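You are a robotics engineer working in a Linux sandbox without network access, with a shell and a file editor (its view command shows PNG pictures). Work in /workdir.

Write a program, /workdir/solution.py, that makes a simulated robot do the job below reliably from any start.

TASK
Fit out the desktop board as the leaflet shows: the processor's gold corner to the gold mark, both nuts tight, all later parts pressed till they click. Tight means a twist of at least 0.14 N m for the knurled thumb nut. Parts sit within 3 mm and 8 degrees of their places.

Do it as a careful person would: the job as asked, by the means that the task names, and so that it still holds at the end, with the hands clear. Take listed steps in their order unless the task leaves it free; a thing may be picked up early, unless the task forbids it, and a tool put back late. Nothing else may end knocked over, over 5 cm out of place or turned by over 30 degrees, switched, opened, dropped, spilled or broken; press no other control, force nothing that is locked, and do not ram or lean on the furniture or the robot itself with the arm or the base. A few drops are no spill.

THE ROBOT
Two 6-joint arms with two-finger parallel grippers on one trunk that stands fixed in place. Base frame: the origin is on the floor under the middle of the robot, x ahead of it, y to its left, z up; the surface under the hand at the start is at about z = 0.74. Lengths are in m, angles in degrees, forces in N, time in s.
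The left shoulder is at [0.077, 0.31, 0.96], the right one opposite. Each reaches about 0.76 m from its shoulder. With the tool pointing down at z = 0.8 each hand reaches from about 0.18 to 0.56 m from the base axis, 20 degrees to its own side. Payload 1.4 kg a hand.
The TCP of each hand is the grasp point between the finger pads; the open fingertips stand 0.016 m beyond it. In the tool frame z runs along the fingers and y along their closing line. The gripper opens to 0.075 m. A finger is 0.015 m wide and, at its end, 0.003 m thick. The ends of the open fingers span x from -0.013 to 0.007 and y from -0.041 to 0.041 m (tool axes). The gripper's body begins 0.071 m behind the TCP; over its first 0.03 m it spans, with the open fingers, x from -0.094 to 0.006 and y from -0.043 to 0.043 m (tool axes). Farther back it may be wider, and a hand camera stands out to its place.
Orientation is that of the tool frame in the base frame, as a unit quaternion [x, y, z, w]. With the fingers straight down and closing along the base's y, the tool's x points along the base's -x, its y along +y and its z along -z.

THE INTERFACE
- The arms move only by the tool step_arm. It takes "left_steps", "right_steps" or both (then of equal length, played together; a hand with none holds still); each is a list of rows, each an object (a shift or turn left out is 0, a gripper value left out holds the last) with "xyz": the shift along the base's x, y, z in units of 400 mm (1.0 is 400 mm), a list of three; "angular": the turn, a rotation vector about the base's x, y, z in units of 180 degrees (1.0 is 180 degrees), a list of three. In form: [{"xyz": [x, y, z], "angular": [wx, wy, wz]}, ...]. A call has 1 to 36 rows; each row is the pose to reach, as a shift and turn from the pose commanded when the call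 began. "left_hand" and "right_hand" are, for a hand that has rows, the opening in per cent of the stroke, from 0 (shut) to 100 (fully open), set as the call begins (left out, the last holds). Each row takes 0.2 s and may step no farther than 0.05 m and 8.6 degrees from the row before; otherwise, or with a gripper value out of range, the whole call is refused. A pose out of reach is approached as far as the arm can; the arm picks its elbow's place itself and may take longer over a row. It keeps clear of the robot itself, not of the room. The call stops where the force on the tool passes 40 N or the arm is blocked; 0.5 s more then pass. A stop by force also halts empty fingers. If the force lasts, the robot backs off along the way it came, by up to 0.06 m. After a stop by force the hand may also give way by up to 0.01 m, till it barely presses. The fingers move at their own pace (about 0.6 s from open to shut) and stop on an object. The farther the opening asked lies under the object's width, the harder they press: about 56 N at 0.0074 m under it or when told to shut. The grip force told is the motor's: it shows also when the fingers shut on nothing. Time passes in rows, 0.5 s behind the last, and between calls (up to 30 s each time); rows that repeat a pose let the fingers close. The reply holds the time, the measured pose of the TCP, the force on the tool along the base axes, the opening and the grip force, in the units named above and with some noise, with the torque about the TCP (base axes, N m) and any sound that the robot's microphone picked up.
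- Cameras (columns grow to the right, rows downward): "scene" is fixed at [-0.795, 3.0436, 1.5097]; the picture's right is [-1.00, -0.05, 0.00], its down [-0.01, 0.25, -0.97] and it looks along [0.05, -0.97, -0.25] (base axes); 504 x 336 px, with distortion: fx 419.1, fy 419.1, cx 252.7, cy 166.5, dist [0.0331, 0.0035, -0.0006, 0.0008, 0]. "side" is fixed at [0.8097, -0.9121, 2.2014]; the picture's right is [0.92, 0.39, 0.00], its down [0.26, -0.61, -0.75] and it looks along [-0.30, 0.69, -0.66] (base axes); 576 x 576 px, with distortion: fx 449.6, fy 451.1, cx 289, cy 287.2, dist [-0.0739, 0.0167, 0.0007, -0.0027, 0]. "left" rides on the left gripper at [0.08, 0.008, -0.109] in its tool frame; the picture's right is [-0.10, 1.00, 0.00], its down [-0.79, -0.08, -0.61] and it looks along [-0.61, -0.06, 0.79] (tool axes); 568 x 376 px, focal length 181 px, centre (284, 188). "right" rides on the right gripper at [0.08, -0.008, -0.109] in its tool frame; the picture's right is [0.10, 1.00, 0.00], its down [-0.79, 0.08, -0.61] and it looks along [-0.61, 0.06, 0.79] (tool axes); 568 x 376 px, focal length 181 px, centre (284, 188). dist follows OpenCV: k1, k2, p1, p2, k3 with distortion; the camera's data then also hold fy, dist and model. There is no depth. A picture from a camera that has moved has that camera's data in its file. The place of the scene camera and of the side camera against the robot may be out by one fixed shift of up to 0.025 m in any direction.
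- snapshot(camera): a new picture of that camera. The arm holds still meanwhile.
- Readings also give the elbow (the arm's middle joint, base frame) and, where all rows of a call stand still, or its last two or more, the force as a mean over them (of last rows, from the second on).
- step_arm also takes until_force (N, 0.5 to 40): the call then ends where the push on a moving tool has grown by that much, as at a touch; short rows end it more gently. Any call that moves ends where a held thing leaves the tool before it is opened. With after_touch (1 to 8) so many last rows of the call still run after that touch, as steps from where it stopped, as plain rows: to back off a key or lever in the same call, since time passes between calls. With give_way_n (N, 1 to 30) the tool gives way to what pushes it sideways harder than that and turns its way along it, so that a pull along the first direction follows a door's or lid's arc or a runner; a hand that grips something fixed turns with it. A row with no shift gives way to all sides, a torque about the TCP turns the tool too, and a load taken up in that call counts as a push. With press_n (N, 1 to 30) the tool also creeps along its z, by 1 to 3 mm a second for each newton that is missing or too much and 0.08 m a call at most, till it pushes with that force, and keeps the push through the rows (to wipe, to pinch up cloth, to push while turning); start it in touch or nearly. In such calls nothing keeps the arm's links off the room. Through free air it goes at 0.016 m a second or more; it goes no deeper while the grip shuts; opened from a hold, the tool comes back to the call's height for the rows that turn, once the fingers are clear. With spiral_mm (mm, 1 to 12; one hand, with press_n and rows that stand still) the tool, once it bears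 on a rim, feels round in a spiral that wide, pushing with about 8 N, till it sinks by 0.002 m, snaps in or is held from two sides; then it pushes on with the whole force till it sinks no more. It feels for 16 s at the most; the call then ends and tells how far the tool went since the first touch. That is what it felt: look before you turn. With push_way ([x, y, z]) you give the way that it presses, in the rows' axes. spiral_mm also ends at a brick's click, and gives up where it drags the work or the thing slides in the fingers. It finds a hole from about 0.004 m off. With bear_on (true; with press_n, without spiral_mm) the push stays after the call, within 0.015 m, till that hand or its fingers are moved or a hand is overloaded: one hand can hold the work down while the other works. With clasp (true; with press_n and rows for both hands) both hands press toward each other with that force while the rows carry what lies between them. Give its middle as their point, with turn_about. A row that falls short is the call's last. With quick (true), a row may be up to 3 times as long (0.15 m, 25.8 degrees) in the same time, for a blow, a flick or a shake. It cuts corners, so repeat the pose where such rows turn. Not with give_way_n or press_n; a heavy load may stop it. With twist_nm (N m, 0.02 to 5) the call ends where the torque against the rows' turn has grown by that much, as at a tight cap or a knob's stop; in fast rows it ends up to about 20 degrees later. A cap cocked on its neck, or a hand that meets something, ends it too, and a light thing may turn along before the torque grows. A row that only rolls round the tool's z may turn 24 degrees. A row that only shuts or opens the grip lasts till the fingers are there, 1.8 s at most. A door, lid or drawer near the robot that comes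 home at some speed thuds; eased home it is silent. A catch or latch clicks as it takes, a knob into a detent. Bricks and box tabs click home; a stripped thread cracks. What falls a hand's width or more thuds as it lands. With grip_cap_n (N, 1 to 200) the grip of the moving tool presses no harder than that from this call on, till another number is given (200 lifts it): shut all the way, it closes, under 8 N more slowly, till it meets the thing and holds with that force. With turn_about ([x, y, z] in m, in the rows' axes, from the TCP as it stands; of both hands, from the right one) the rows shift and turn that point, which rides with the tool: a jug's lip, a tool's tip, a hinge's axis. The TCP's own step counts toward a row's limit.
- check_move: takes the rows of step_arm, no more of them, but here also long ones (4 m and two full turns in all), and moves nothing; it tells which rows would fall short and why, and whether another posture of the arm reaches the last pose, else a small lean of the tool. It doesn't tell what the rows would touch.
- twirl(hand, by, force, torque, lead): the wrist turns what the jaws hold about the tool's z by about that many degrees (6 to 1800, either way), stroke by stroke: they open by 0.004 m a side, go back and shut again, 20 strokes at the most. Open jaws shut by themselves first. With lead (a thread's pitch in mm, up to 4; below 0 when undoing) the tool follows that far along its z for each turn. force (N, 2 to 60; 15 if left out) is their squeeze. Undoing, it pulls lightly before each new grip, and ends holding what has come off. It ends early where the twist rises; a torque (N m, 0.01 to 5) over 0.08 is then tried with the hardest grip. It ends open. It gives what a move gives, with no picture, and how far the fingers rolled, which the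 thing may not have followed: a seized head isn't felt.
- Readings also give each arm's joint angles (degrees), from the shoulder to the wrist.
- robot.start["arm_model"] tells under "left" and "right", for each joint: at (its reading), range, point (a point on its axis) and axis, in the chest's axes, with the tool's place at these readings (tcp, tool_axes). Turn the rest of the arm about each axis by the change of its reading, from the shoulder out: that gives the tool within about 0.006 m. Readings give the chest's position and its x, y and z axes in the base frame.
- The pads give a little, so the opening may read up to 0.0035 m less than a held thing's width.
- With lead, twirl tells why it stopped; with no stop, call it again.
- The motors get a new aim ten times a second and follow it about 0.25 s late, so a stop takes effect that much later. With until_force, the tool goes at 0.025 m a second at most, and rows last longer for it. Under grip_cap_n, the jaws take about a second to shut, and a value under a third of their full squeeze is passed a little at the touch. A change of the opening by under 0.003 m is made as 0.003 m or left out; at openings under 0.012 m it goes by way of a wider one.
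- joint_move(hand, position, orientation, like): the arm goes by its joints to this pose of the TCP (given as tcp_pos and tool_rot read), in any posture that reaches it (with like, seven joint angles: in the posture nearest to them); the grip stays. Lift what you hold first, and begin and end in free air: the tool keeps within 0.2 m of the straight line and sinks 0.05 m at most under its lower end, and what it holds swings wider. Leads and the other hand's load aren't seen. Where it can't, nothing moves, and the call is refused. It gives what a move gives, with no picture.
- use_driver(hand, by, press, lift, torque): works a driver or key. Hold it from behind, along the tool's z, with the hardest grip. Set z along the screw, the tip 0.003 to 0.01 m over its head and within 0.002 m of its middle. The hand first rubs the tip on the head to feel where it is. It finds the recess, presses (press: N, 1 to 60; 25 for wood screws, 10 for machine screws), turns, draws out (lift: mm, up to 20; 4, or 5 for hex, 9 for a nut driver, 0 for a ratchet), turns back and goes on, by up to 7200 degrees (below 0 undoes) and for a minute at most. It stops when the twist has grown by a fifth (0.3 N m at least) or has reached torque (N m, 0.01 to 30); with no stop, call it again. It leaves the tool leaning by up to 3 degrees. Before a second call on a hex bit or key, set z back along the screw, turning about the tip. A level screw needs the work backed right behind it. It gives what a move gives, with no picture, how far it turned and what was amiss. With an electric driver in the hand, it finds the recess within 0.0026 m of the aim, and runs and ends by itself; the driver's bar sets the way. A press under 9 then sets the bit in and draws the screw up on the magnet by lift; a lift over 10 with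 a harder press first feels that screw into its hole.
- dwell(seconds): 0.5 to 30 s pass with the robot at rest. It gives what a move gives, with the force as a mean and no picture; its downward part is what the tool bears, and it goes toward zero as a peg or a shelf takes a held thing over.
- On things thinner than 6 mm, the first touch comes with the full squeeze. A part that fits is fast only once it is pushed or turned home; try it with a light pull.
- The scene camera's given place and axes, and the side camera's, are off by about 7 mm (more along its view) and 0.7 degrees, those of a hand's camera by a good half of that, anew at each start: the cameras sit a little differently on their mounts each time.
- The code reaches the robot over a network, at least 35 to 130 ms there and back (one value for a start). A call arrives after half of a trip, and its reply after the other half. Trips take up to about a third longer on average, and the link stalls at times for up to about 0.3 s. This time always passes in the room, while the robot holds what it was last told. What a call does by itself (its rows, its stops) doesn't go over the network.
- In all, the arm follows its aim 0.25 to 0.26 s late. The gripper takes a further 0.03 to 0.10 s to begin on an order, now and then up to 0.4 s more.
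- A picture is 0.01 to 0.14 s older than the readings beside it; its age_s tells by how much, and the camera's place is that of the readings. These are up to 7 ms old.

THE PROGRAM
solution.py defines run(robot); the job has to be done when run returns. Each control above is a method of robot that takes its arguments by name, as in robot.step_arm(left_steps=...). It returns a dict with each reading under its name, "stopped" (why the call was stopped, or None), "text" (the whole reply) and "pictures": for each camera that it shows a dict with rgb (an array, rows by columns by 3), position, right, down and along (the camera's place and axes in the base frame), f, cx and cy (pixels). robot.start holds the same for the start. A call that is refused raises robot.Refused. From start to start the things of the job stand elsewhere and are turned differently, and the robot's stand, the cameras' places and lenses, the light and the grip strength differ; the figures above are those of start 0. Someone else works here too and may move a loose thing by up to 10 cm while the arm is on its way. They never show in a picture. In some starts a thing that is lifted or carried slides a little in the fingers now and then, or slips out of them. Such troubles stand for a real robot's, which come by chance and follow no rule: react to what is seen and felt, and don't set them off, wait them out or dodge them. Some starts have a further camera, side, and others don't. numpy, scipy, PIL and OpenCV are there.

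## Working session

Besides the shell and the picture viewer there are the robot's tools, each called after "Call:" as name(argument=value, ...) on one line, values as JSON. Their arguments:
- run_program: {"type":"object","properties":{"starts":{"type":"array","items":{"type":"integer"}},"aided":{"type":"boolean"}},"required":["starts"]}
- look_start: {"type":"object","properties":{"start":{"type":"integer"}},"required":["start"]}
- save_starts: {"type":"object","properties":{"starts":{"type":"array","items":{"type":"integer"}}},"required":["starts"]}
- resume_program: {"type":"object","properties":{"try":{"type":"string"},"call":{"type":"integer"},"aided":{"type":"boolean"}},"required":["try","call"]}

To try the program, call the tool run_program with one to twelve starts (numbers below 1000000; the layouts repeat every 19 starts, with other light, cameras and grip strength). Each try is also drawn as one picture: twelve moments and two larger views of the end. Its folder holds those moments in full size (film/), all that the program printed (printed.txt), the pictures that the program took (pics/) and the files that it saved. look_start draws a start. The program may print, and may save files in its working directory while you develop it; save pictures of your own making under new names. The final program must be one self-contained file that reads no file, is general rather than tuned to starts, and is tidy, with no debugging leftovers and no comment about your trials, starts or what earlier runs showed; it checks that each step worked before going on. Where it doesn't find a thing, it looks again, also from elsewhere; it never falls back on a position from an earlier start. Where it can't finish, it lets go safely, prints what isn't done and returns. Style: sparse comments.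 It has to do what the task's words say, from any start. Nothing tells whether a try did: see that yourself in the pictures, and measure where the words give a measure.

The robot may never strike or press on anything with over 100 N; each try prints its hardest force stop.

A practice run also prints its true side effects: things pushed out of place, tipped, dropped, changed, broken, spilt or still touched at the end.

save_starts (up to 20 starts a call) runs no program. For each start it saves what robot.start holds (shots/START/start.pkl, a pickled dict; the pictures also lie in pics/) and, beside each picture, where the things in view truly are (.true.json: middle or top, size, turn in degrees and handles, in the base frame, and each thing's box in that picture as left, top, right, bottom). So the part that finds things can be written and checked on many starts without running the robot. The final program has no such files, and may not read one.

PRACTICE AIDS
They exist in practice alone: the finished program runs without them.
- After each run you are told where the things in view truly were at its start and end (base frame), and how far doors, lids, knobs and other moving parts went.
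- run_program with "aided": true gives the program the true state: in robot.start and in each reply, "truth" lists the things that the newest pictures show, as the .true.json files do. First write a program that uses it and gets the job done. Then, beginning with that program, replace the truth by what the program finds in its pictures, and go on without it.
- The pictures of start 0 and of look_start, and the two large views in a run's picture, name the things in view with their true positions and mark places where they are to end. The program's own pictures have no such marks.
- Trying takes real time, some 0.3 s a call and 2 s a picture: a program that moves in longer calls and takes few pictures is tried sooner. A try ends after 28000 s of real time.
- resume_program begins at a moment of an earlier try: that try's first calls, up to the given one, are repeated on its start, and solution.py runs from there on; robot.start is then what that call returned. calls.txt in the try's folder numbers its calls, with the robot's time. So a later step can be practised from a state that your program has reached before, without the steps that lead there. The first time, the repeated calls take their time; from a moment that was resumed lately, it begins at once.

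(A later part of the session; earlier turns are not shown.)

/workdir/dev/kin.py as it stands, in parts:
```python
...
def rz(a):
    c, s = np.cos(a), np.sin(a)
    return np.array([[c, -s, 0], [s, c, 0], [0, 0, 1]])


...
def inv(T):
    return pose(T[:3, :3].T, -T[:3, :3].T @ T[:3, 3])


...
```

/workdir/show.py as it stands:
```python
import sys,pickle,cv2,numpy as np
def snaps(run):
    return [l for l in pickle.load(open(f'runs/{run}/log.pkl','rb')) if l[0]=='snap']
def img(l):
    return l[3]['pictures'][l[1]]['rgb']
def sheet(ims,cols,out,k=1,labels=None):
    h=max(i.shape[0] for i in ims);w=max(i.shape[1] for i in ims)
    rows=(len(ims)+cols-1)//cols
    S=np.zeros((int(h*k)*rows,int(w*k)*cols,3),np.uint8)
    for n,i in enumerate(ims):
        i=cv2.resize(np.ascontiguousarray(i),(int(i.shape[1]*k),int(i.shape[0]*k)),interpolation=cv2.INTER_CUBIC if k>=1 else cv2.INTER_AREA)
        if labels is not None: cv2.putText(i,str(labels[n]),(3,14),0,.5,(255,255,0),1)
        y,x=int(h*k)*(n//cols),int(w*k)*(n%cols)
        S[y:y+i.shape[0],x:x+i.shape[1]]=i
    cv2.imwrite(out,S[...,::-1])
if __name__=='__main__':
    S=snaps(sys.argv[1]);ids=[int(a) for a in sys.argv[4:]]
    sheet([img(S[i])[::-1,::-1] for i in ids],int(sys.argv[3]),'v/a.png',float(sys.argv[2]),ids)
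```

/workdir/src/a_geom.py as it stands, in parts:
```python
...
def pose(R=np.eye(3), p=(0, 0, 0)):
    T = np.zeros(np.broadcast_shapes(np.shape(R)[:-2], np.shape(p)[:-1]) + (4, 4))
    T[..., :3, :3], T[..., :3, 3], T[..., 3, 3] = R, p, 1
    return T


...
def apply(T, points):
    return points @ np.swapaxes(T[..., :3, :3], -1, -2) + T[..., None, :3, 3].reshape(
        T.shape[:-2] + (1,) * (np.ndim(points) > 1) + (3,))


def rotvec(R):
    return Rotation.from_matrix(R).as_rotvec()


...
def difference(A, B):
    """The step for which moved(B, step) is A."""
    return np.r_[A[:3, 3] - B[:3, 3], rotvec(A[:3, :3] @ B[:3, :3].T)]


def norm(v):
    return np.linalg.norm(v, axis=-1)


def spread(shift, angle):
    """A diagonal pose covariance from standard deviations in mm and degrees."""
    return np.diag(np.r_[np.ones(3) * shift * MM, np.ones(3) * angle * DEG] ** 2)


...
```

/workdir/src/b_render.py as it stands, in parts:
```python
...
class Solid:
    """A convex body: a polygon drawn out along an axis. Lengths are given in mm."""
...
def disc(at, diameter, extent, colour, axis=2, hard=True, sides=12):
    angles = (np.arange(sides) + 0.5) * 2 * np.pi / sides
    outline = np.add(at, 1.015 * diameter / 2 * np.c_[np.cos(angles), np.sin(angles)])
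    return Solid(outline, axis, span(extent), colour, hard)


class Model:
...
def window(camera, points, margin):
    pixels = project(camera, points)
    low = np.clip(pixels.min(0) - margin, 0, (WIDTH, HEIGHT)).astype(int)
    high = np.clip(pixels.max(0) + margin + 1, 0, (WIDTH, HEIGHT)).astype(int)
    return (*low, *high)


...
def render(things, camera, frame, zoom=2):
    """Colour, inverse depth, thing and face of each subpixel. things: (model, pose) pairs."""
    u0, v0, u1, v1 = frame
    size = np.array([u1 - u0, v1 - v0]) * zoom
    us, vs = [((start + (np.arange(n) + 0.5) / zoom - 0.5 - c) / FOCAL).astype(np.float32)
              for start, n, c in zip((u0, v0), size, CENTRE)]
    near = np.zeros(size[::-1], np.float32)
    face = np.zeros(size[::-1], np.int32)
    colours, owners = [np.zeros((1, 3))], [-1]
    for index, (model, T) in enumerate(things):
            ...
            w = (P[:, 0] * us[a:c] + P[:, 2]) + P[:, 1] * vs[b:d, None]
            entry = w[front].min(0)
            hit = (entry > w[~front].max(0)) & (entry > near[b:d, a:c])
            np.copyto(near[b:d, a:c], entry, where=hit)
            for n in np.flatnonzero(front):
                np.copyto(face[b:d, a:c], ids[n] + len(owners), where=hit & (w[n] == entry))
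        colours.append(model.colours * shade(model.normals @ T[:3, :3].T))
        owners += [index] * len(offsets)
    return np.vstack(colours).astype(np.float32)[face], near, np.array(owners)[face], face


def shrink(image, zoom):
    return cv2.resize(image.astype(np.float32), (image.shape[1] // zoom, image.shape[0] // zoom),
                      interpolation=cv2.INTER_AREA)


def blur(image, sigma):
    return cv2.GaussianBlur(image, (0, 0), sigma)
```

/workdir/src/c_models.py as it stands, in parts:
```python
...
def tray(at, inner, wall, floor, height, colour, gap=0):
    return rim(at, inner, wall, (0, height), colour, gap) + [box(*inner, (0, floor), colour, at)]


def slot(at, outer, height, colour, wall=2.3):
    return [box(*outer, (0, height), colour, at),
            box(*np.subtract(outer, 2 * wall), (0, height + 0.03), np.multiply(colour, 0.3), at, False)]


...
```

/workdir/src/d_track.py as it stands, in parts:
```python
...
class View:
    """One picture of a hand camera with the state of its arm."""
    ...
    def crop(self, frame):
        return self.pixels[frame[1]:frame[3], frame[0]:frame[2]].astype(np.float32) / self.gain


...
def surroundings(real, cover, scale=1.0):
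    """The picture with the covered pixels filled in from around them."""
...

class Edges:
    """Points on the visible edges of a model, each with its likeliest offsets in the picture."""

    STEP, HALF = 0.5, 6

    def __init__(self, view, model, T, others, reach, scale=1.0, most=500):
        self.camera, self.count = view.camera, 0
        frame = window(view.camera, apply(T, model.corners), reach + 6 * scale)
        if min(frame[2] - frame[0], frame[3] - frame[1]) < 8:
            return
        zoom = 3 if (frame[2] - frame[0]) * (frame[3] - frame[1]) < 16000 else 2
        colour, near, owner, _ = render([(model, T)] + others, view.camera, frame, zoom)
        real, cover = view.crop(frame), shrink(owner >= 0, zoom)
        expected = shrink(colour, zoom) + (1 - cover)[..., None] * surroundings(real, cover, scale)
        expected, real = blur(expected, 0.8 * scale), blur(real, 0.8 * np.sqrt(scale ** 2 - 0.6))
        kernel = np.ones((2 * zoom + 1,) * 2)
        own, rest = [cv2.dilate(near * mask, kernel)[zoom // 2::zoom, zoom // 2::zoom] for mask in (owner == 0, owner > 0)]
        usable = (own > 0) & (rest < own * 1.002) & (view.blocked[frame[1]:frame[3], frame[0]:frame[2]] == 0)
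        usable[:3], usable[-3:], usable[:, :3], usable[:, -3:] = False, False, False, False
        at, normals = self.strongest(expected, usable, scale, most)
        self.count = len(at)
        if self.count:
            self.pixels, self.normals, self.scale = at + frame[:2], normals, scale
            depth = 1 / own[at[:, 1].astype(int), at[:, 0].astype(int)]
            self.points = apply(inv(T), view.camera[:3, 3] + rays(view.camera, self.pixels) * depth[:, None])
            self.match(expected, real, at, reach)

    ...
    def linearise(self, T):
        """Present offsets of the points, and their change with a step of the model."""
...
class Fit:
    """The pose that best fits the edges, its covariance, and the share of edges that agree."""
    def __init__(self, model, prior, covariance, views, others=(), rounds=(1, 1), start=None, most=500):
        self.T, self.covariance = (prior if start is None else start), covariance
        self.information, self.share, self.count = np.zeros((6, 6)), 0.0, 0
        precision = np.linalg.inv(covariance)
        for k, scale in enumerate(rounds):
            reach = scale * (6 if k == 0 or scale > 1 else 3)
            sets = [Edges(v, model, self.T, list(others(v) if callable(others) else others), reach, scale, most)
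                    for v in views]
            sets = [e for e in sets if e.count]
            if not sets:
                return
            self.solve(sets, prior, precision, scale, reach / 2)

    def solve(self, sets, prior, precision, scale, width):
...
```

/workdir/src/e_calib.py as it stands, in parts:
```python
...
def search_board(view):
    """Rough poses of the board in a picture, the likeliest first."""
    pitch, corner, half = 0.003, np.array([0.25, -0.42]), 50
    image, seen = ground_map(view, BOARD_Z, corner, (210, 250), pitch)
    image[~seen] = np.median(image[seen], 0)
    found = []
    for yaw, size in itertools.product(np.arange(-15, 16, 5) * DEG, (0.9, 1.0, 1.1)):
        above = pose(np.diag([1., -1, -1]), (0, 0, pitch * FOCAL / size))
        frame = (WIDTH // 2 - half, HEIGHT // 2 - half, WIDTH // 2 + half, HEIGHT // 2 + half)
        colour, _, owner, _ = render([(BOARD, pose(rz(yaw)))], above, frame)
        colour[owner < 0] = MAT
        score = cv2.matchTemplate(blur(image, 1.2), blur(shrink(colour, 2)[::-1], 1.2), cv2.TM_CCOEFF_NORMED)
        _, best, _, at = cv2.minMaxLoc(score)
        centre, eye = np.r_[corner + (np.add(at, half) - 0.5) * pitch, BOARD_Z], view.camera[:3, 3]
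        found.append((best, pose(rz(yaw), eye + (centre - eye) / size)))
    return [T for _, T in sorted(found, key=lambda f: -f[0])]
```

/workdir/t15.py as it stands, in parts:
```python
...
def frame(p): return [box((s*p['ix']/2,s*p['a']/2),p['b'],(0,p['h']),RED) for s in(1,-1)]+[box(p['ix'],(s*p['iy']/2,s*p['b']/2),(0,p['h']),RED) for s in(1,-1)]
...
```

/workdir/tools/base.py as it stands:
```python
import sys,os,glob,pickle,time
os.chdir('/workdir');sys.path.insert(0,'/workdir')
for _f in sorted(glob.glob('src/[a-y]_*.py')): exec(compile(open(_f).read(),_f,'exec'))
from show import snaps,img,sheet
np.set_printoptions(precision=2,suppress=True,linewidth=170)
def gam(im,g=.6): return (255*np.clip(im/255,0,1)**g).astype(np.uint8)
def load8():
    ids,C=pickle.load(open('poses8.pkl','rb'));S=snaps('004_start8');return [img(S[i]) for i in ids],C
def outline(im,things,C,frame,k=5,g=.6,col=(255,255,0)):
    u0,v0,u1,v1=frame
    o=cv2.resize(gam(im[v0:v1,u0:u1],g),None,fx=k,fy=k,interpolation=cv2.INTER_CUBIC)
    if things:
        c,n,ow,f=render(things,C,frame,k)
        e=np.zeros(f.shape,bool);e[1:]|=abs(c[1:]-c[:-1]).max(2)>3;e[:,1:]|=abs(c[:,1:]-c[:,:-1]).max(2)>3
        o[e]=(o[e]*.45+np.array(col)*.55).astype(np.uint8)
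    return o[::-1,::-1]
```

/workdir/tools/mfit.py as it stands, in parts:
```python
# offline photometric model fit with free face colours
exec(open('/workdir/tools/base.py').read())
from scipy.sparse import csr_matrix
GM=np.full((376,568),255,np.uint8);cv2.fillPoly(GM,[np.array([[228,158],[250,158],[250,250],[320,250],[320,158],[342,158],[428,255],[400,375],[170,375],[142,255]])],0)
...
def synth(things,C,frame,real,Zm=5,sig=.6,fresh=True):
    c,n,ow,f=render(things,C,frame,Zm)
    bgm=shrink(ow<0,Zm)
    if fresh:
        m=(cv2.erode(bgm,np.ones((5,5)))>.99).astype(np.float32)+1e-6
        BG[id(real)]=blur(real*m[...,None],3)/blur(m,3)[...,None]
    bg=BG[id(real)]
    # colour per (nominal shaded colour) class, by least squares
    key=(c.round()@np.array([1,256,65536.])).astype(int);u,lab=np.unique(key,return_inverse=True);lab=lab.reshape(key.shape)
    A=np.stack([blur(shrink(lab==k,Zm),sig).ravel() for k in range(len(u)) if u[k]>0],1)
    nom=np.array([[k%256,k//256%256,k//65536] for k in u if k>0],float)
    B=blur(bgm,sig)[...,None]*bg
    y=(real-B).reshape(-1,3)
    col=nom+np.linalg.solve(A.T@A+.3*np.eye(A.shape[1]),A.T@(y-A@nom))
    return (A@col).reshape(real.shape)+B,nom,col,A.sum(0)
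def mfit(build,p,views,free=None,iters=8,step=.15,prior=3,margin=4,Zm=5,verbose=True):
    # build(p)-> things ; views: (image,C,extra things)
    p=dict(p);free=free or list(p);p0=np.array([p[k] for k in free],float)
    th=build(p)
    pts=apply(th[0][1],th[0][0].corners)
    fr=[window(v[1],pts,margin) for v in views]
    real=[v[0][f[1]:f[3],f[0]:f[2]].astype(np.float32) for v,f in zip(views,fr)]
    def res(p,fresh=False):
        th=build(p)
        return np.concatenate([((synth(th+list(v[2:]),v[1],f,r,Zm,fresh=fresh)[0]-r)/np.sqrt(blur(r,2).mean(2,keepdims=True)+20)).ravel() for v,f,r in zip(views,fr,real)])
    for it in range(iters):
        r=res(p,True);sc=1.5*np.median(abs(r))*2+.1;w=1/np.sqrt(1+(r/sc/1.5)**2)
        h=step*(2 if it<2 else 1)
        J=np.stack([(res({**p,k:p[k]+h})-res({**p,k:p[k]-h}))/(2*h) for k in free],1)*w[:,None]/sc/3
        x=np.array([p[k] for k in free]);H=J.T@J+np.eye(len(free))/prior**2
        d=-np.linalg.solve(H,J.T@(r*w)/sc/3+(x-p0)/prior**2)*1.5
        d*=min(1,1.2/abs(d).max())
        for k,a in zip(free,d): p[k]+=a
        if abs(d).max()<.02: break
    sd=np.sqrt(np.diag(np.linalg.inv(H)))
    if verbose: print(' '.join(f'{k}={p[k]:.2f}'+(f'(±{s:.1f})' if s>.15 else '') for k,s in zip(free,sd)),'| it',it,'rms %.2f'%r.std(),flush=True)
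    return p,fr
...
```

View /workdir/v/a.png

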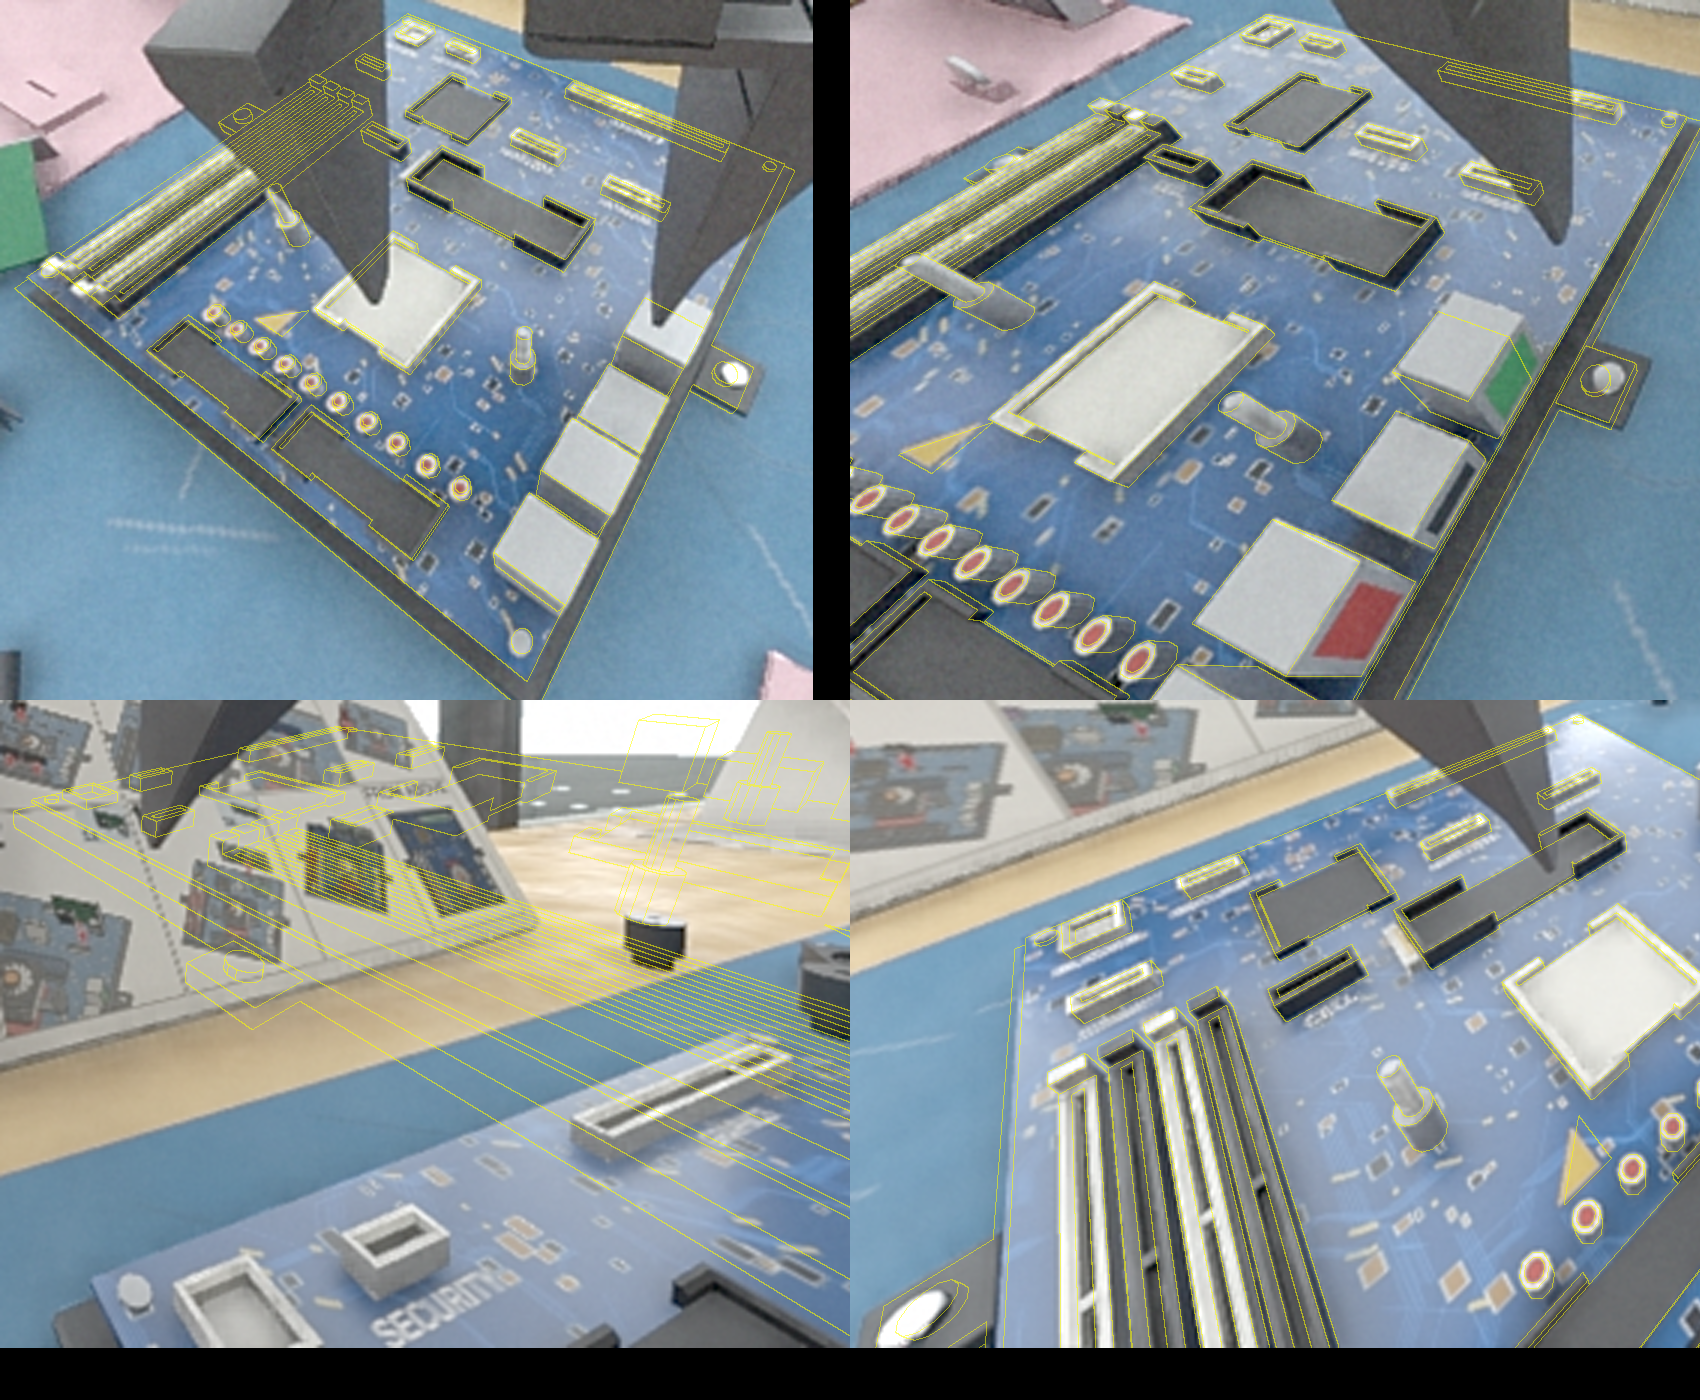

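```bash
cd /workdir; cat > tools/efit.py <<'E'
# offline dimension fit through the edge matcher: build(p) -> solids; views with .camera ; Ts = model pose per view
def efit(build,p,views,Ts,free=None,rounds=4,others=lambda v:[],reach=4,prior=2,h=.05,most=1500,refit=None,verbose=True):
    p=dict(p);free=free or list(p);x0=np.array([p[k] for k in free],float);Ts=list(Ts)
    for rnd in range(rounds):
        m=Model(build(p));ms=[Model(build({**p,k:p[k]+h})) for k in free]
        if refit is not None: Ts=[Fit(m,T,refit,[v],others(v),rounds=(1,),most=most).T for v,T in zip(views,Ts)]
        dO=np.array([(a.offsets-m.offsets)/h for a in ms]).T;dN=np.array([(a.normals-m.normals)/h for a in ms])
        sol=np.repeat(np.arange(len(m.solids)),np.diff(m.ends));Js,Os,Qs,Ps=[],[],[],[]
        for v,T in zip(views,Ts):
            e=Edges(v,m,T,others(v),reach if rnd<2 else 2.5,most=most)
            if not e.count: continue
            D=e.points@m.normals.T-m.offsets
            _,Jp=e.linearise(T);sl=Jp[:,:3]@T[:3,:3];J=np.zeros((e.count,len(free)))
            eye=apply(inv(T),v.camera[:3,3])
            for i in range(e.count):
                best=None;mx=np.maximum.reduceat(D[i],m.ends[:-1])
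                for k in np.flatnonzero(mx<.0025):
                    ids=np.arange(m.ends[k],m.ends[k+1]);o=ids[np.argsort(abs(D[i,ids]))]
                    for a,b in itertools.combinations(o[:3],2):
                        c=np.cross(m.normals[a],m.normals[b])
                        if norm(c)<.2: continue
                        cost=abs(D[i,a])+abs(D[i,b])+max(mx[k],0)+.004*abs(c@sl[i])/norm(c)/norm(sl[i])
                        if best is None or cost<best[0]: best=(cost,a,b)
                if best is None: continue
                ab=list(best[1:]);J[i]=sl[i]@np.linalg.pinv(m.normals[ab])@(dO[ab]-(dN[:,ab]@e.points[i]).T)
            Js.append(J);Os.append(e.offsets);Qs.append(e.quality);Ps.append(Jp)
        n=len(free);J=np.vstack(Js)
        if refit is not None:
            from scipy.linalg import block_diag
            J=np.c_[J,block_diag(*Ps)];P=block_diag(np.eye(n)/prior**2,*[np.linalg.inv(refit)]*len(Ps))
        else: P=np.eye(n)/prior**2
        O,Q=np.vstack(Os),np.vstack(Qs);d=np.zeros(J.shape[1]);x=np.zeros(J.shape[1]);x[:n]=np.array([p[k] for k in free])-x0
        for sg in np.geomspace(reach/2 if rnd<2 else 1,.5,8):
            er=O-(J@d)[:,None];L=Q*np.exp(-.5*(er/sg)**2);L/=L.sum(1,keepdims=True)+.15
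            H=(J.T*L.sum(1))@J/(2*sg)**2+P;d+=np.linalg.solve(H,J.T@(L*er).sum(1)/(2*sg)**2-P@(x+d))
        for k,a in zip(free,d): p[k]+=a
    sd=np.sqrt(np.diag(np.linalg.inv(H)))
    if verbose: print(' '.join(f'{k}={p[k]:.2f}'+(f'(±{s:.1f})' if s>.15 else '') for k,s in zip(free,sd)),'| share %.2f'%(L.sum(1).mean()*1.15),flush=True)
    return p,Ts
E
cat > t17.py <<'E'
exec(open('tools/mfit.py').read());exec(open('tools/efit.py').read())
ims,C=load8();B=pose(rz(-1.55*DEG),(0.5077,-0.0429,0.75035))
views=[]
for im,c in zip(ims,C):
    v=View('left',im,None,None,0);v.camera=c;v.blocked=(GM==0).astype(np.uint8)
    f=Fit(BOARD,B,spread(1,.3),[v])
    if f.count>150: views.append(v)
f=Fit(BOARD,B,spread(1,.3),views);B=f.T;print(len(views),B[:3,3]*1e3,rotvec(B[:3,:3])/DEG)
def build(p):
    A=lambda n:(p[n+'x'],p[n+'y'])
    s=[box((p['p0'],p['p1']),(p['p2'],p['p3']),(-1.6,0),BLUE),box((p['b0'],p['b1']),(p['b2'],p['b3']),(-14,p['bz']),BLACK),box((p['e0'],p['e1']),(p['e2'],p['e3']),(-14,p['ez']),BLACK)]
    s+=[disc((p['sx'],y),p['sd'],(-9,p['sz']),WHITE) for y in(p['sy0'],p['sy1'])]
    s+=[disc((x,y),6,(0,p['cz']),SILVER) for x in(p['cx0'],p['cx1']) for y in(p['cy0'],p['cy1'])]
    s+=tray(A('so'),(p['soi'],p['soi']),3,3,p['soh'],WHITE,20)+tray(A('ch'),(36.6,36.6),1.9,1.5,4,BLACK,20)+tray(A('m2'),(22.6,p['m2l']),1.9,2,9,BLACK,34)+tray(A('bu'),(12.8,12.8),2,1,4.3,WHITE)
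    s+=[box(p['kw'],(p['k0'],p['k1']),(0,p['kz']),WHITE,(p['m2x'],0))]
    for n in('l1','l2'): s+=tray(A(n),(14.6,56.6),1.8,1,p['lh'],BLACK,26)
    for n in('wi','ne','st','se','pc'): s+=slot(A(n),(p['w'],p[n+'l']),p['h'],WHITE,p['wall'])
    s+=slot(A('ce'),(8.1,24.3),8.5,BLACK,2)
    for k,c in enumerate((WHITE,BLACK,WHITE,BLACK)):
        y=p['dy']-k*p['dd'];s+=slot((p['dx'],y),(p['dl'],p['dw']),p['dh'],c,p['dwall'])+[box(5,p['dw'],(0,p['dH']),c,(p['dx']+a*(p['dl']/2+2.5),y)) for a in(1,-1)]
    for n in('s1','s2'): s+=[disc(A(n),9,(0,p['sh']),STEEL),disc(A(n),5,(0,p['sH']),SILVER)]
    for k in range(4): s.append(box(p['il%d'%k],p['iw'],(0,p['ih%d'%k]),SILVER,(p['ix%d'%k],p['iy'])))
    for k in range(10):
        at=(p['cax'],p['cay']-p['cad']*k);s+=[disc(at,6.1,(0,p['cah']),SILVER,sides=8),disc(at,4.2,(0,p['cah']+.05),(160,70,75),2,False,8)]
    return s+[Solid([(p['t0'],p['t1']),(p['t0'],p['t2']),(p['t3'],p['t2'])],2,(0,.05),GOLD)]
p=dict(p0=-120,p1=120,p2=-122,p3=122,b0=-126,b1=126,b2=-128,b3=128,bz=-8,e0=-10,e1=10,e2=-148,e3=148,ez=-9,sx=0,sy0=-138,sy1=138,sd=8,sz=-6,cz=1.5,cx0=-114,cx1=114,cy0=-116,cy1=116,
sox=-46,soy=-14,soi=40.5,soh=5.7,chx=64,chy=38,m2x=16,m2y=-19.7,m2l=80.6,bux=106,buy=102,kw=24,k0=23,k1=28,kz=4,l1x=-107,l1y=19,l2x=-107,l2y=-47,lh=3.7,
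wix=60,wiy=-14,wil=27.6,nex=55.6,ney=-69.7,nel=31.5,stx=64,sty=98,stl=19.5,sex=106,sey=66,sel=19.5,pcx=109,pcy=-49,pcl=90.6,w=7.3,h=6.2,wall=2.3,cex=20,cey=50.4,
dx=-39.5,dy=107,dd=10,dl=137.8,dw=7.4,dh=6,dwall=2.5,dH=10.5,s1x=-46,s1y=44,s2x=-46,s2y=-72,sh=13.8,sH=32,iw=22.2,iy=-109.8,cax=-91.5,cay=39.1,cad=13,cah=6.8,t0=-84,t1=28,t2=14,t3=-72)
for k,(x,l,h) in enumerate(((-17.6,18,27.5),(-43.2,22,15.5),(-70.3,18,29.5),(-94.4,18,25.4))): p.update({'ix%d'%k:x,'il%d'%k:l,'ih%d'%k:h})
p,_=efit(build,p,views,[B]*len(views),rounds=5,most=900)
m=Model(build(p));D=[]
for v in views:
    f=Fit(m,B,spread(1,.3),[v]);D.append(np.r_[difference(f.T,B)*[1e3,1e3,1e3,57,57,57],f.share])
print(np.mean(D,0),np.std(D,0))
E
time python3 t17.py
```

```text
47 [507.82 -42.91 750.49] [-0.03 -0.04 -1.64]
p0=-120.26 p1=118.49 p2=-121.97 p3=123.00 b0=-125.55 b1=122.02(±0.2) b2=-127.07 b3=128.13 bz=-2.13(±0.2) e0=-10.21 e1=13.31 e2=-149.11 e3=150.66 ez=-10.72 sx=1.91 sy0=-139.14 sy1=140.55(±0.2) sd=8.84 sz=-7.27 cz=1.42 cx0=-114.14 cx1=117.74 cy0=-115.22 cy1=116.65 sox=-46.10 soy=-14.17 soi=40.14 soh=5.79 chx=63.82 chy=38.21 m2x=15.70 m2y=-19.33 m2l=80.90 bux=106.21 buy=102.34 kw=21.54(±0.2) k0=22.97(±0.2) k1=27.90 kz=5.32 l1x=-106.89 l1y=19.26 l2x=-107.25 l2y=-46.91 lh=3.29 wix=59.81 wiy=-13.55 wil=26.64(±0.3) nex=55.60 ney=-69.46 nel=30.88(±0.2) stx=64.50 sty=98.21 stl=19.28(±0.2) sex=106.23 sey=66.14 sel=19.30(±0.2) pcx=109.44 pcy=-49.44 pcl=89.07 w=7.19 h=6.10 wall=1.54 cex=19.97 cey=50.71 dx=-39.66 dy=106.71 dd=9.91 dl=138.13 dw=7.66 dh=6.07 dwall=2.52 dH=10.62 s1x=-45.78 s1y=43.80 s2x=-46.19 s2y=-72.20 sh=13.82(±0.2) sH=31.24(±0.2) iw=22.05 iy=-110.03 cax=-91.46 cay=38.95 cad=12.97 cah=7.02 t0=-83.07 t1=29.40(±0.4) t2=16.74 t3=-70.54(±0.3) ix0=-14.43 il0=23.97 ih0=27.32 ix1=-44.28 il1=21.74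 ih1=15.23 ix2=-70.32 il2=17.97 ih2=29.42 ix3=-94.36 il3=17.92 ih3=25.39 | share 0.67
[ 0.02  0.02 -0.01  0.    0.03 -0.13  0.67] [0.15 0.29 0.2  0.1  0.11 0.1  0.08]
real	0m53.392s
user	1m18.342s
sys	0m0.583s
```

```bash
cd /workdir; python3 - <<'E'
s=open('t17.py').read()
s=s.replace("p,_=efit(build,p,views,[B]*len(views),rounds=5,most=900)","""p.update(p1=120,b0=-124,b1=124,b2=-126,b3=126,bz=-1.6,e0=-10,e1=10,ez=-10.5,e2=-149,e3=149,sy0=-139,sy1=139,sz=-7.3,sd=9,ix0=-16,il0=22,t0=-83,t1=30,t2=17,t3=-70,cx1=114,ix1=-44.2,wall=1.8)
B=pose(rz(-1.74*DEG),(0.50782,-0.04285,0.75049))
p,Ts=efit(build,p,views,[B]*len(views),rounds=5,most=900,reach=5)
m=Model(build(p));sheet([outline(v.pixels,[(m,B)],v.camera,window(v.camera,apply(B,m.corners),5),3)[:600,:900] for v in (views[13],views[16],views[-4],views[-9])],2,'v/a.png')""")
open('t17.py','w').write(s)
E
time python3 t17.py
```

```text
47 [507.82 -42.91 750.49] [-0.03 -0.04 -1.64]
p0=-120.00(±2.0) p1=120.00(±2.0) p2=-122.00(±2.0) p3=122.00(±2.0) b0=-125.48 b1=117.70 b2=-127.04 b3=127.35 bz=3.79 e0=-9.93 e1=13.59 e2=-149.03 e3=150.58 ez=-10.89 sx=1.95 sy0=-139.22 sy1=140.60 sd=8.98 sz=-7.16 cz=1.50(±2.0) cx0=-114.00(±2.0) cx1=114.00(±2.0) cy0=-116.00(±2.0) cy1=116.00(±2.0) sox=-46.07 soy=-14.41 soi=39.66 soh=6.55 chx=64.00(±2.0) chy=38.00(±2.0) m2x=15.41 m2y=-19.37 m2l=80.43 bux=106.31 buy=102.48 kw=22.15(±0.3) k0=24.16 k1=27.27 kz=6.44 l1x=-107.00(±2.0) l1y=19.00(±2.0) l2x=-107.00(±2.0) l2y=-47.00(±2.0) lh=3.70(±2.0) wix=59.81 wiy=-13.55 wil=25.82(±0.2) nex=55.76 ney=-69.60 nel=30.64(±0.2) stx=64.22 sty=98.28 stl=18.61(±0.2) sex=106.00 sey=66.17 sel=18.89(±0.2) pcx=109.48 pcy=-49.29 pcl=88.13 w=6.61 h=6.43 wall=1.12 cex=19.84 cey=50.61 dx=-39.77 dy=106.57 dd=9.94 dl=138.17 dw=7.86 dh=5.98 dwall=2.63 dH=10.63 s1x=-45.79 s1y=43.68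 s2x=-46.10 s2y=-72.22 sh=13.96(±0.2) sH=31.00(±0.2) iw=22.15 iy=-110.16 cax=-91.46 cay=38.71 cad=12.97 cah=7.27 t0=-83.00(±2.0) t1=30.00(±2.0) t2=17.00(±2.0) t3=-70.00(±2.0) ix0=-14.20 il0=23.86 ih0=27.35 ix1=-44.06 il1=21.69 ih1=15.30 ix2=-70.12 il2=17.93 ih2=29.37 ix3=-94.21 il3=18.02 ih3=25.44 | share 0.62
[ 0.08  0.1   0.11  0.02 -0.07 -0.09  0.63] [0.23 0.61 0.37 0.15 0.15 0.14 0.08]
real	0m55.551s
user	1m20.543s
sys	0m0.475s
```

View /workdir/v/a.png

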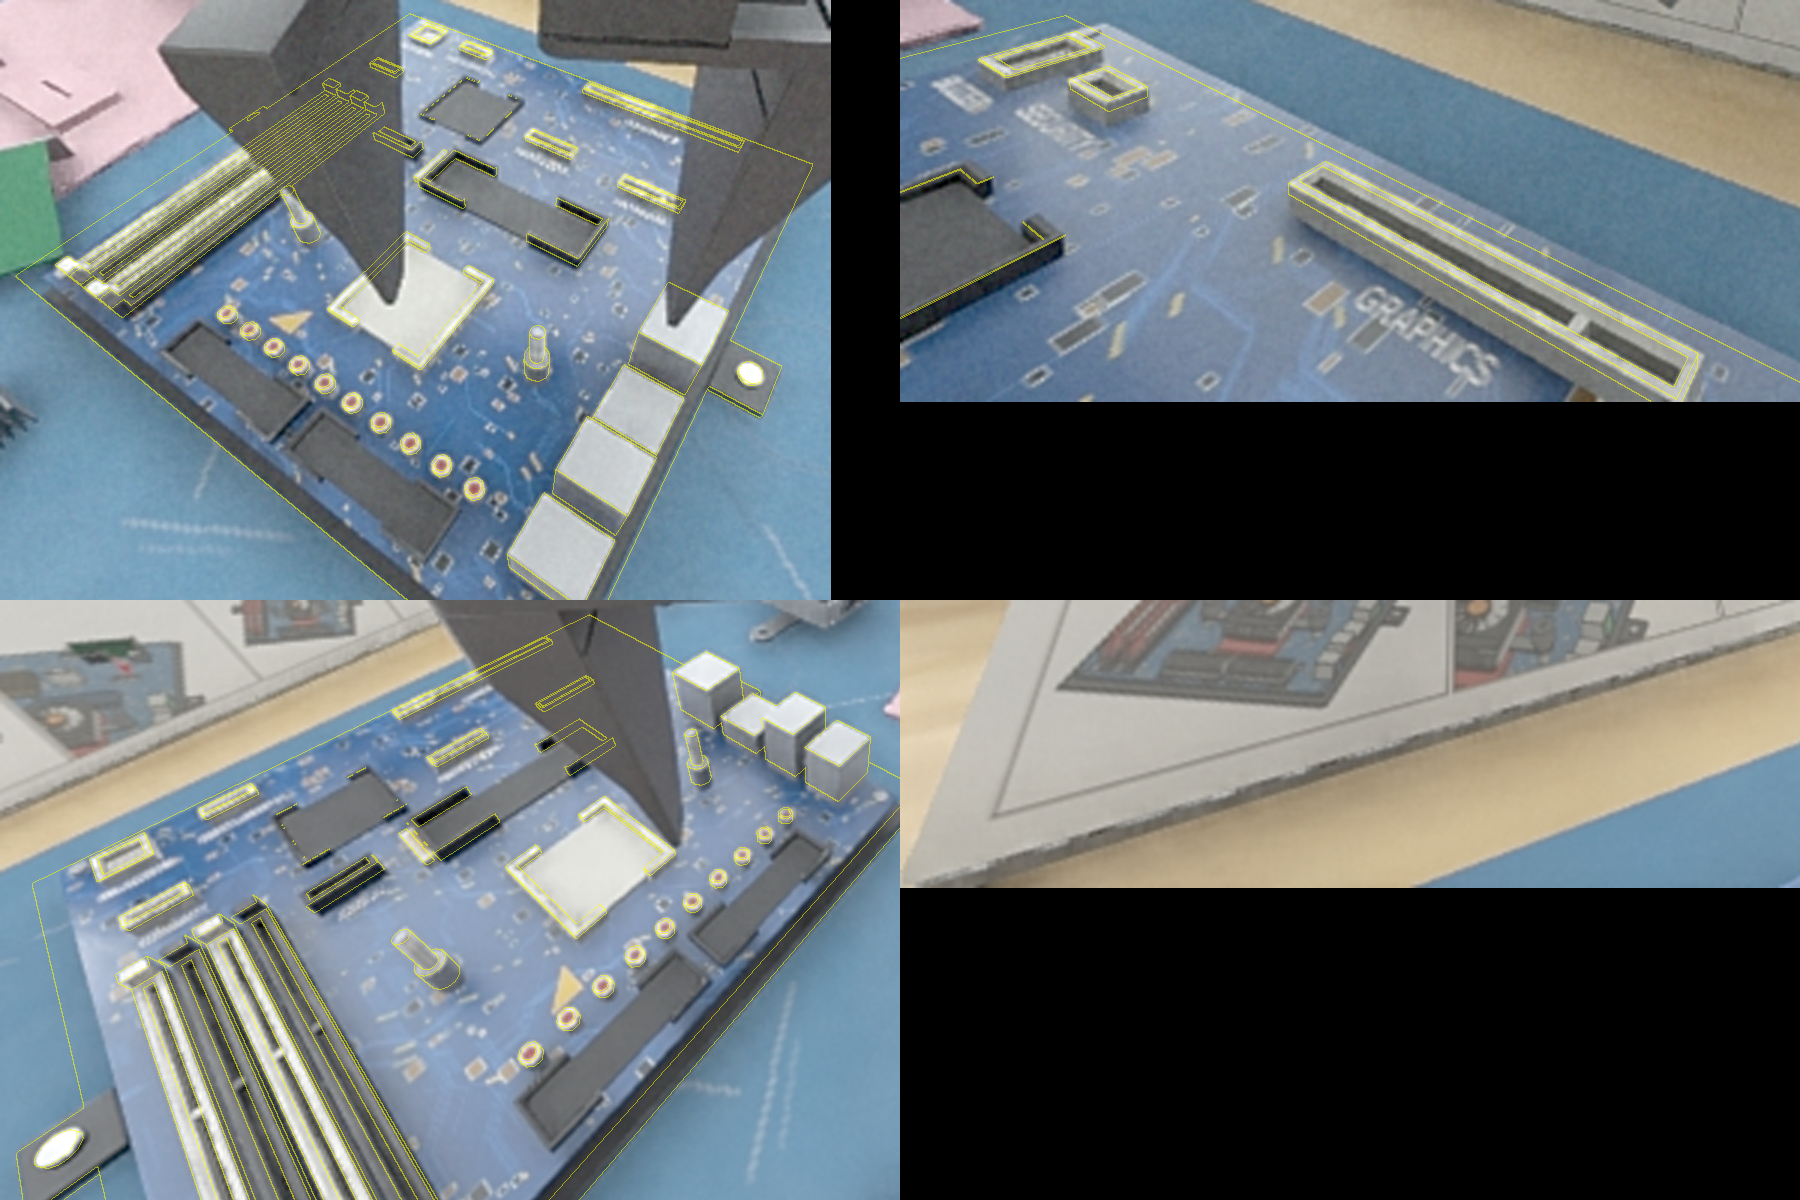

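```bash
cd /workdir; python3 - <<'E'
s=open('src/b_render.py').read()
s=s.replace("return np.vstack(colours).astype(np.float32)[face], near, np.array(owners)[face], face","return np.vstack(colours).astype(np.float32), face, near, np.array(owners)[face]")
s=s.replace('"""Colour, inverse depth, thing and face of each subpixel. things: (model, pose) pairs."""','"""Face colours, and the face, inverse depth and thing at each subpixel. things: (model, pose) pairs."""')
open('src/b_render.py','w').write(s)
s=open('src/d_track.py').read()
s=s.replace("""        colour, near, owner, _ = render([(model, T)] + others, view.camera, frame, zoom)
        real, cover = view.crop(frame), shrink(owner >= 0, zoom)
        expected = shrink(colour, zoom) + (1 - cover)[..., None] * surroundings(real, cover, scale)
        expected, real = blur(expected, 0.8 * scale), blur(real, 0.8 * np.sqrt(scale ** 2 - 0.6))
""","""        colours, face, near, owner = render([(model, T)] + others, view.camera, frame, zoom)
        real, cover = view.crop(frame), shrink(owner >= 0, zoom)
        behind = (1 - cover)[..., None] * surroundings(real, cover, scale)
        if adapt:
            colours = tint(colours, face, zoom, behind, real, view.blocked[frame[1]:frame[3], frame[0]:frame[2]] == 0)
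        expected = blur(shrink(colours[face], zoom) + behind, 0.8 * scale)
        real = blur(real, 0.8 * np.sqrt(scale ** 2 - 0.6))
""").replace("reach, scale=1.0, most=500):","reach, scale=1.0, adapt=False, most=500):").replace("reach, scale, most)\n                    for","reach, scale,\n                          scale == 1 and (k > 0 or len(rounds) == 1), most) for")
s=s.replace("class Edges:",'''def tint(colours, face, zoom, behind, real, usable):
    """Draws the face colours toward those in the picture."""
    rows = face.ravel()
    fine = lambda image: cv2.resize(image, face.shape[::-1], interpolation=cv2.INTER_NEAREST)
    area = np.bincount(rows, fine(usable.astype(np.float32)).ravel(), len(colours))[:, None] / zoom ** 2
    fitted = colours.copy()
    for _ in range(3):
        miss = (real - blur(shrink(fitted[face], zoom) + behind, 0.6)) * usable[..., None]
        sums = np.stack([np.bincount(rows, fine(miss[..., c].copy()).ravel(), len(colours)) for c in range(3)], 1)
        fitted[1:] += ((1.3 * sums / zoom ** 2 + 1.5 * (colours - fitted)) / (area + 3))[1:]
    return fitted


class Edges:''')
open('src/d_track.py','w').write(s)
s=open('src/e_calib.py').read()
s=s.replace("""        colour, _, owner, _ = render([(BOARD, pose(rz(yaw)))], above, frame)
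        colour[owner < 0] = MAT
""","""        colours, face, _, _ = render([(BOARD, pose(rz(yaw)))], above, frame)
        colours[0] = MAT
""").replace("shrink(colour, 2)","shrink(colours[face], 2)")
open('src/e_calib.py','w').write(s)
s=open('tools/base.py').read().replace("c,n,ow,f=render(things,C,frame,k)","c,f,n,ow=render(things,C,frame,k);c=c[f]");open('tools/base.py','w').write(s)
s=open('tools/mfit.py').read().replace("c,n,ow,f=render(things,C,frame,Zm)","c,f,n,ow=render(things,C,frame,Zm);c=c[f]");open('tools/mfit.py','w').write(s)
s=open('tools/efit.py').read().replace("2.5,most=most)","2.5,adapt=rnd>0,most=most)");open('tools/efit.py','w').write(s)
s=open('t17.py').read()
i=s.index("p=dict(p0");j=s.index("m=Model(build(p));sheet")
s=s[:i]+"""p=dict(p0=-122,p1=122,p2=-122,p3=122,b0=-127,b1=127,b2=-127,b3=127,bz=-8,e0=-12,e1=12,e2=-150,e3=150,ez=-10.8,sx=0,sy0=-140,sy1=140,sd=9,sz=-7.3,cz=1.5,cx0=-116,cx1=116,cy0=-116,cy1=116,
sox=-48,soy=-15,soi=40.5,soh=5.7,chx=62,chy=37.5,m2x=14,m2y=-20,m2l=80.6,bux=104.4,buy=101.6,kw=22,k0=22.3,k1=27.2,kz=5.3,l1x=-109,l1y=18.5,l2x=-109,l2y=-47.6,lh=3.5,
wix=58,wiy=-14.2,wil=27.6,nex=54,ney=-70,nel=31.5,stx=62.5,sty=97.5,stl=19.5,sex=104.4,sey=65.4,sel=19.5,pcx=107.6,pcy=-50,pcl=90,w=7.3,h=6.2,wall=2,cex=18,cey=50,
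dx=-41.5,dy=106,dd=10,dl=138,dw=7.6,dh=6,dwall=2.5,dH=10.5,s1x=-48,s1y=43,s2x=-48,s2y=-73,sh=13.8,sH=31.3,iw=22,iy=-110.7,cax=-93.3,cay=38.2,cad=13,cah=7,t0=-85,t1=29,t2=16,t3=-72)
for k,(x,l,h) in enumerate(((-16,24,27.4),(-46,22,15.3),(-72,18,29.4),(-96,18,25.4))): p.update({'ix%d'%k:x,'il%d'%k:l,'ih%d'%k:h})
B=B@pose(p=(.0018,.0007,0))
for it in range(2):
  B=Fit(Model(build(p)),B,spread(1,.3),views).T;print(B[:3,3]*1e3,rotvec(B[:3,:3])/DEG)
  p,Ts=efit(build,p,views,[B]*len(views),rounds=3,most=900,reach=3,prior=.7,verbose=it)
"""+s[j:].replace("views[16],views[-4],views[-9]","views[-4]")
open('t17.py','w').write(s)
E
time python3 t17.py
```

```text
48 [507.8  -42.91 750.41] [-0.04 -0.07 -1.66]
[509.69 -42.27 750.28] [ 0.02  0.   -1.79]
[509.7  -42.29 750.29] [ 0.03  0.01 -1.83]
p0=-122.11 p1=121.95 p2=-122.17 p3=122.14 b0=-127.42 b1=125.71 b2=-127.57 b3=127.50 bz=-8.70 e0=-11.45 e1=11.70 e2=-149.47 e3=149.80 ez=-10.50 sx=0.18 sy0=-139.57 sy1=139.82 sd=9.15 sz=-7.21 cz=1.53 cx0=-115.91 cx1=115.90 cy0=-115.95 cy1=116.06 sox=-47.97 soy=-15.05 soi=40.40 soh=5.71 chx=61.97 chy=37.84 m2x=14.00 m2y=-19.93 m2l=80.89 bux=104.09 buy=102.08 kw=22.05(±0.2) k0=21.68(±0.2) k1=27.49 kz=5.46 l1x=-108.86 l1y=18.13 l2x=-108.91 l2y=-47.94 lh=3.31 wix=58.03 wiy=-14.06 wil=27.03(±0.2) nex=54.07 ney=-70.00 nel=31.17(±0.2) stx=62.07 sty=97.78 stl=19.39(±0.2) sex=104.13 sey=65.79 sel=19.45(±0.2) pcx=107.92 pcy=-49.85 pcl=89.22 w=7.33 h=6.21 wall=1.51 cex=18.03 cey=50.11 dx=-41.80 dy=105.95 dd=9.94 dl=138.32 dw=7.63 dh=5.95 dwall=2.52 dH=10.59 s1x=-47.77 s1y=42.94 s2x=-47.93 s2y=-72.99 sh=13.72 sH=31.46(±0.2) iw=21.97 iy=-110.83 cax=-93.46 cay=38.02 cad=12.99 cah=6.79 t0=-85.02 t1=28.48(±0.3) t2=15.84 t3=-72.40(±0.3) ix0=-16.00 il0=23.92 ih0=27.62 ix1=-45.94 il1=21.99 ih1=15.55 ix2=-71.87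 il2=18.14 ih2=29.62 ix3=-95.92 il3=17.79 ih3=25.62 | share 0.85
[ 0.03  0.02  0.07 -0.   -0.04 -0.03  0.84] [0.13 0.22 0.2  0.09 0.09 0.07 0.05]
real	1m16.179s
user	1m46.876s
sys	0m1.289s
```

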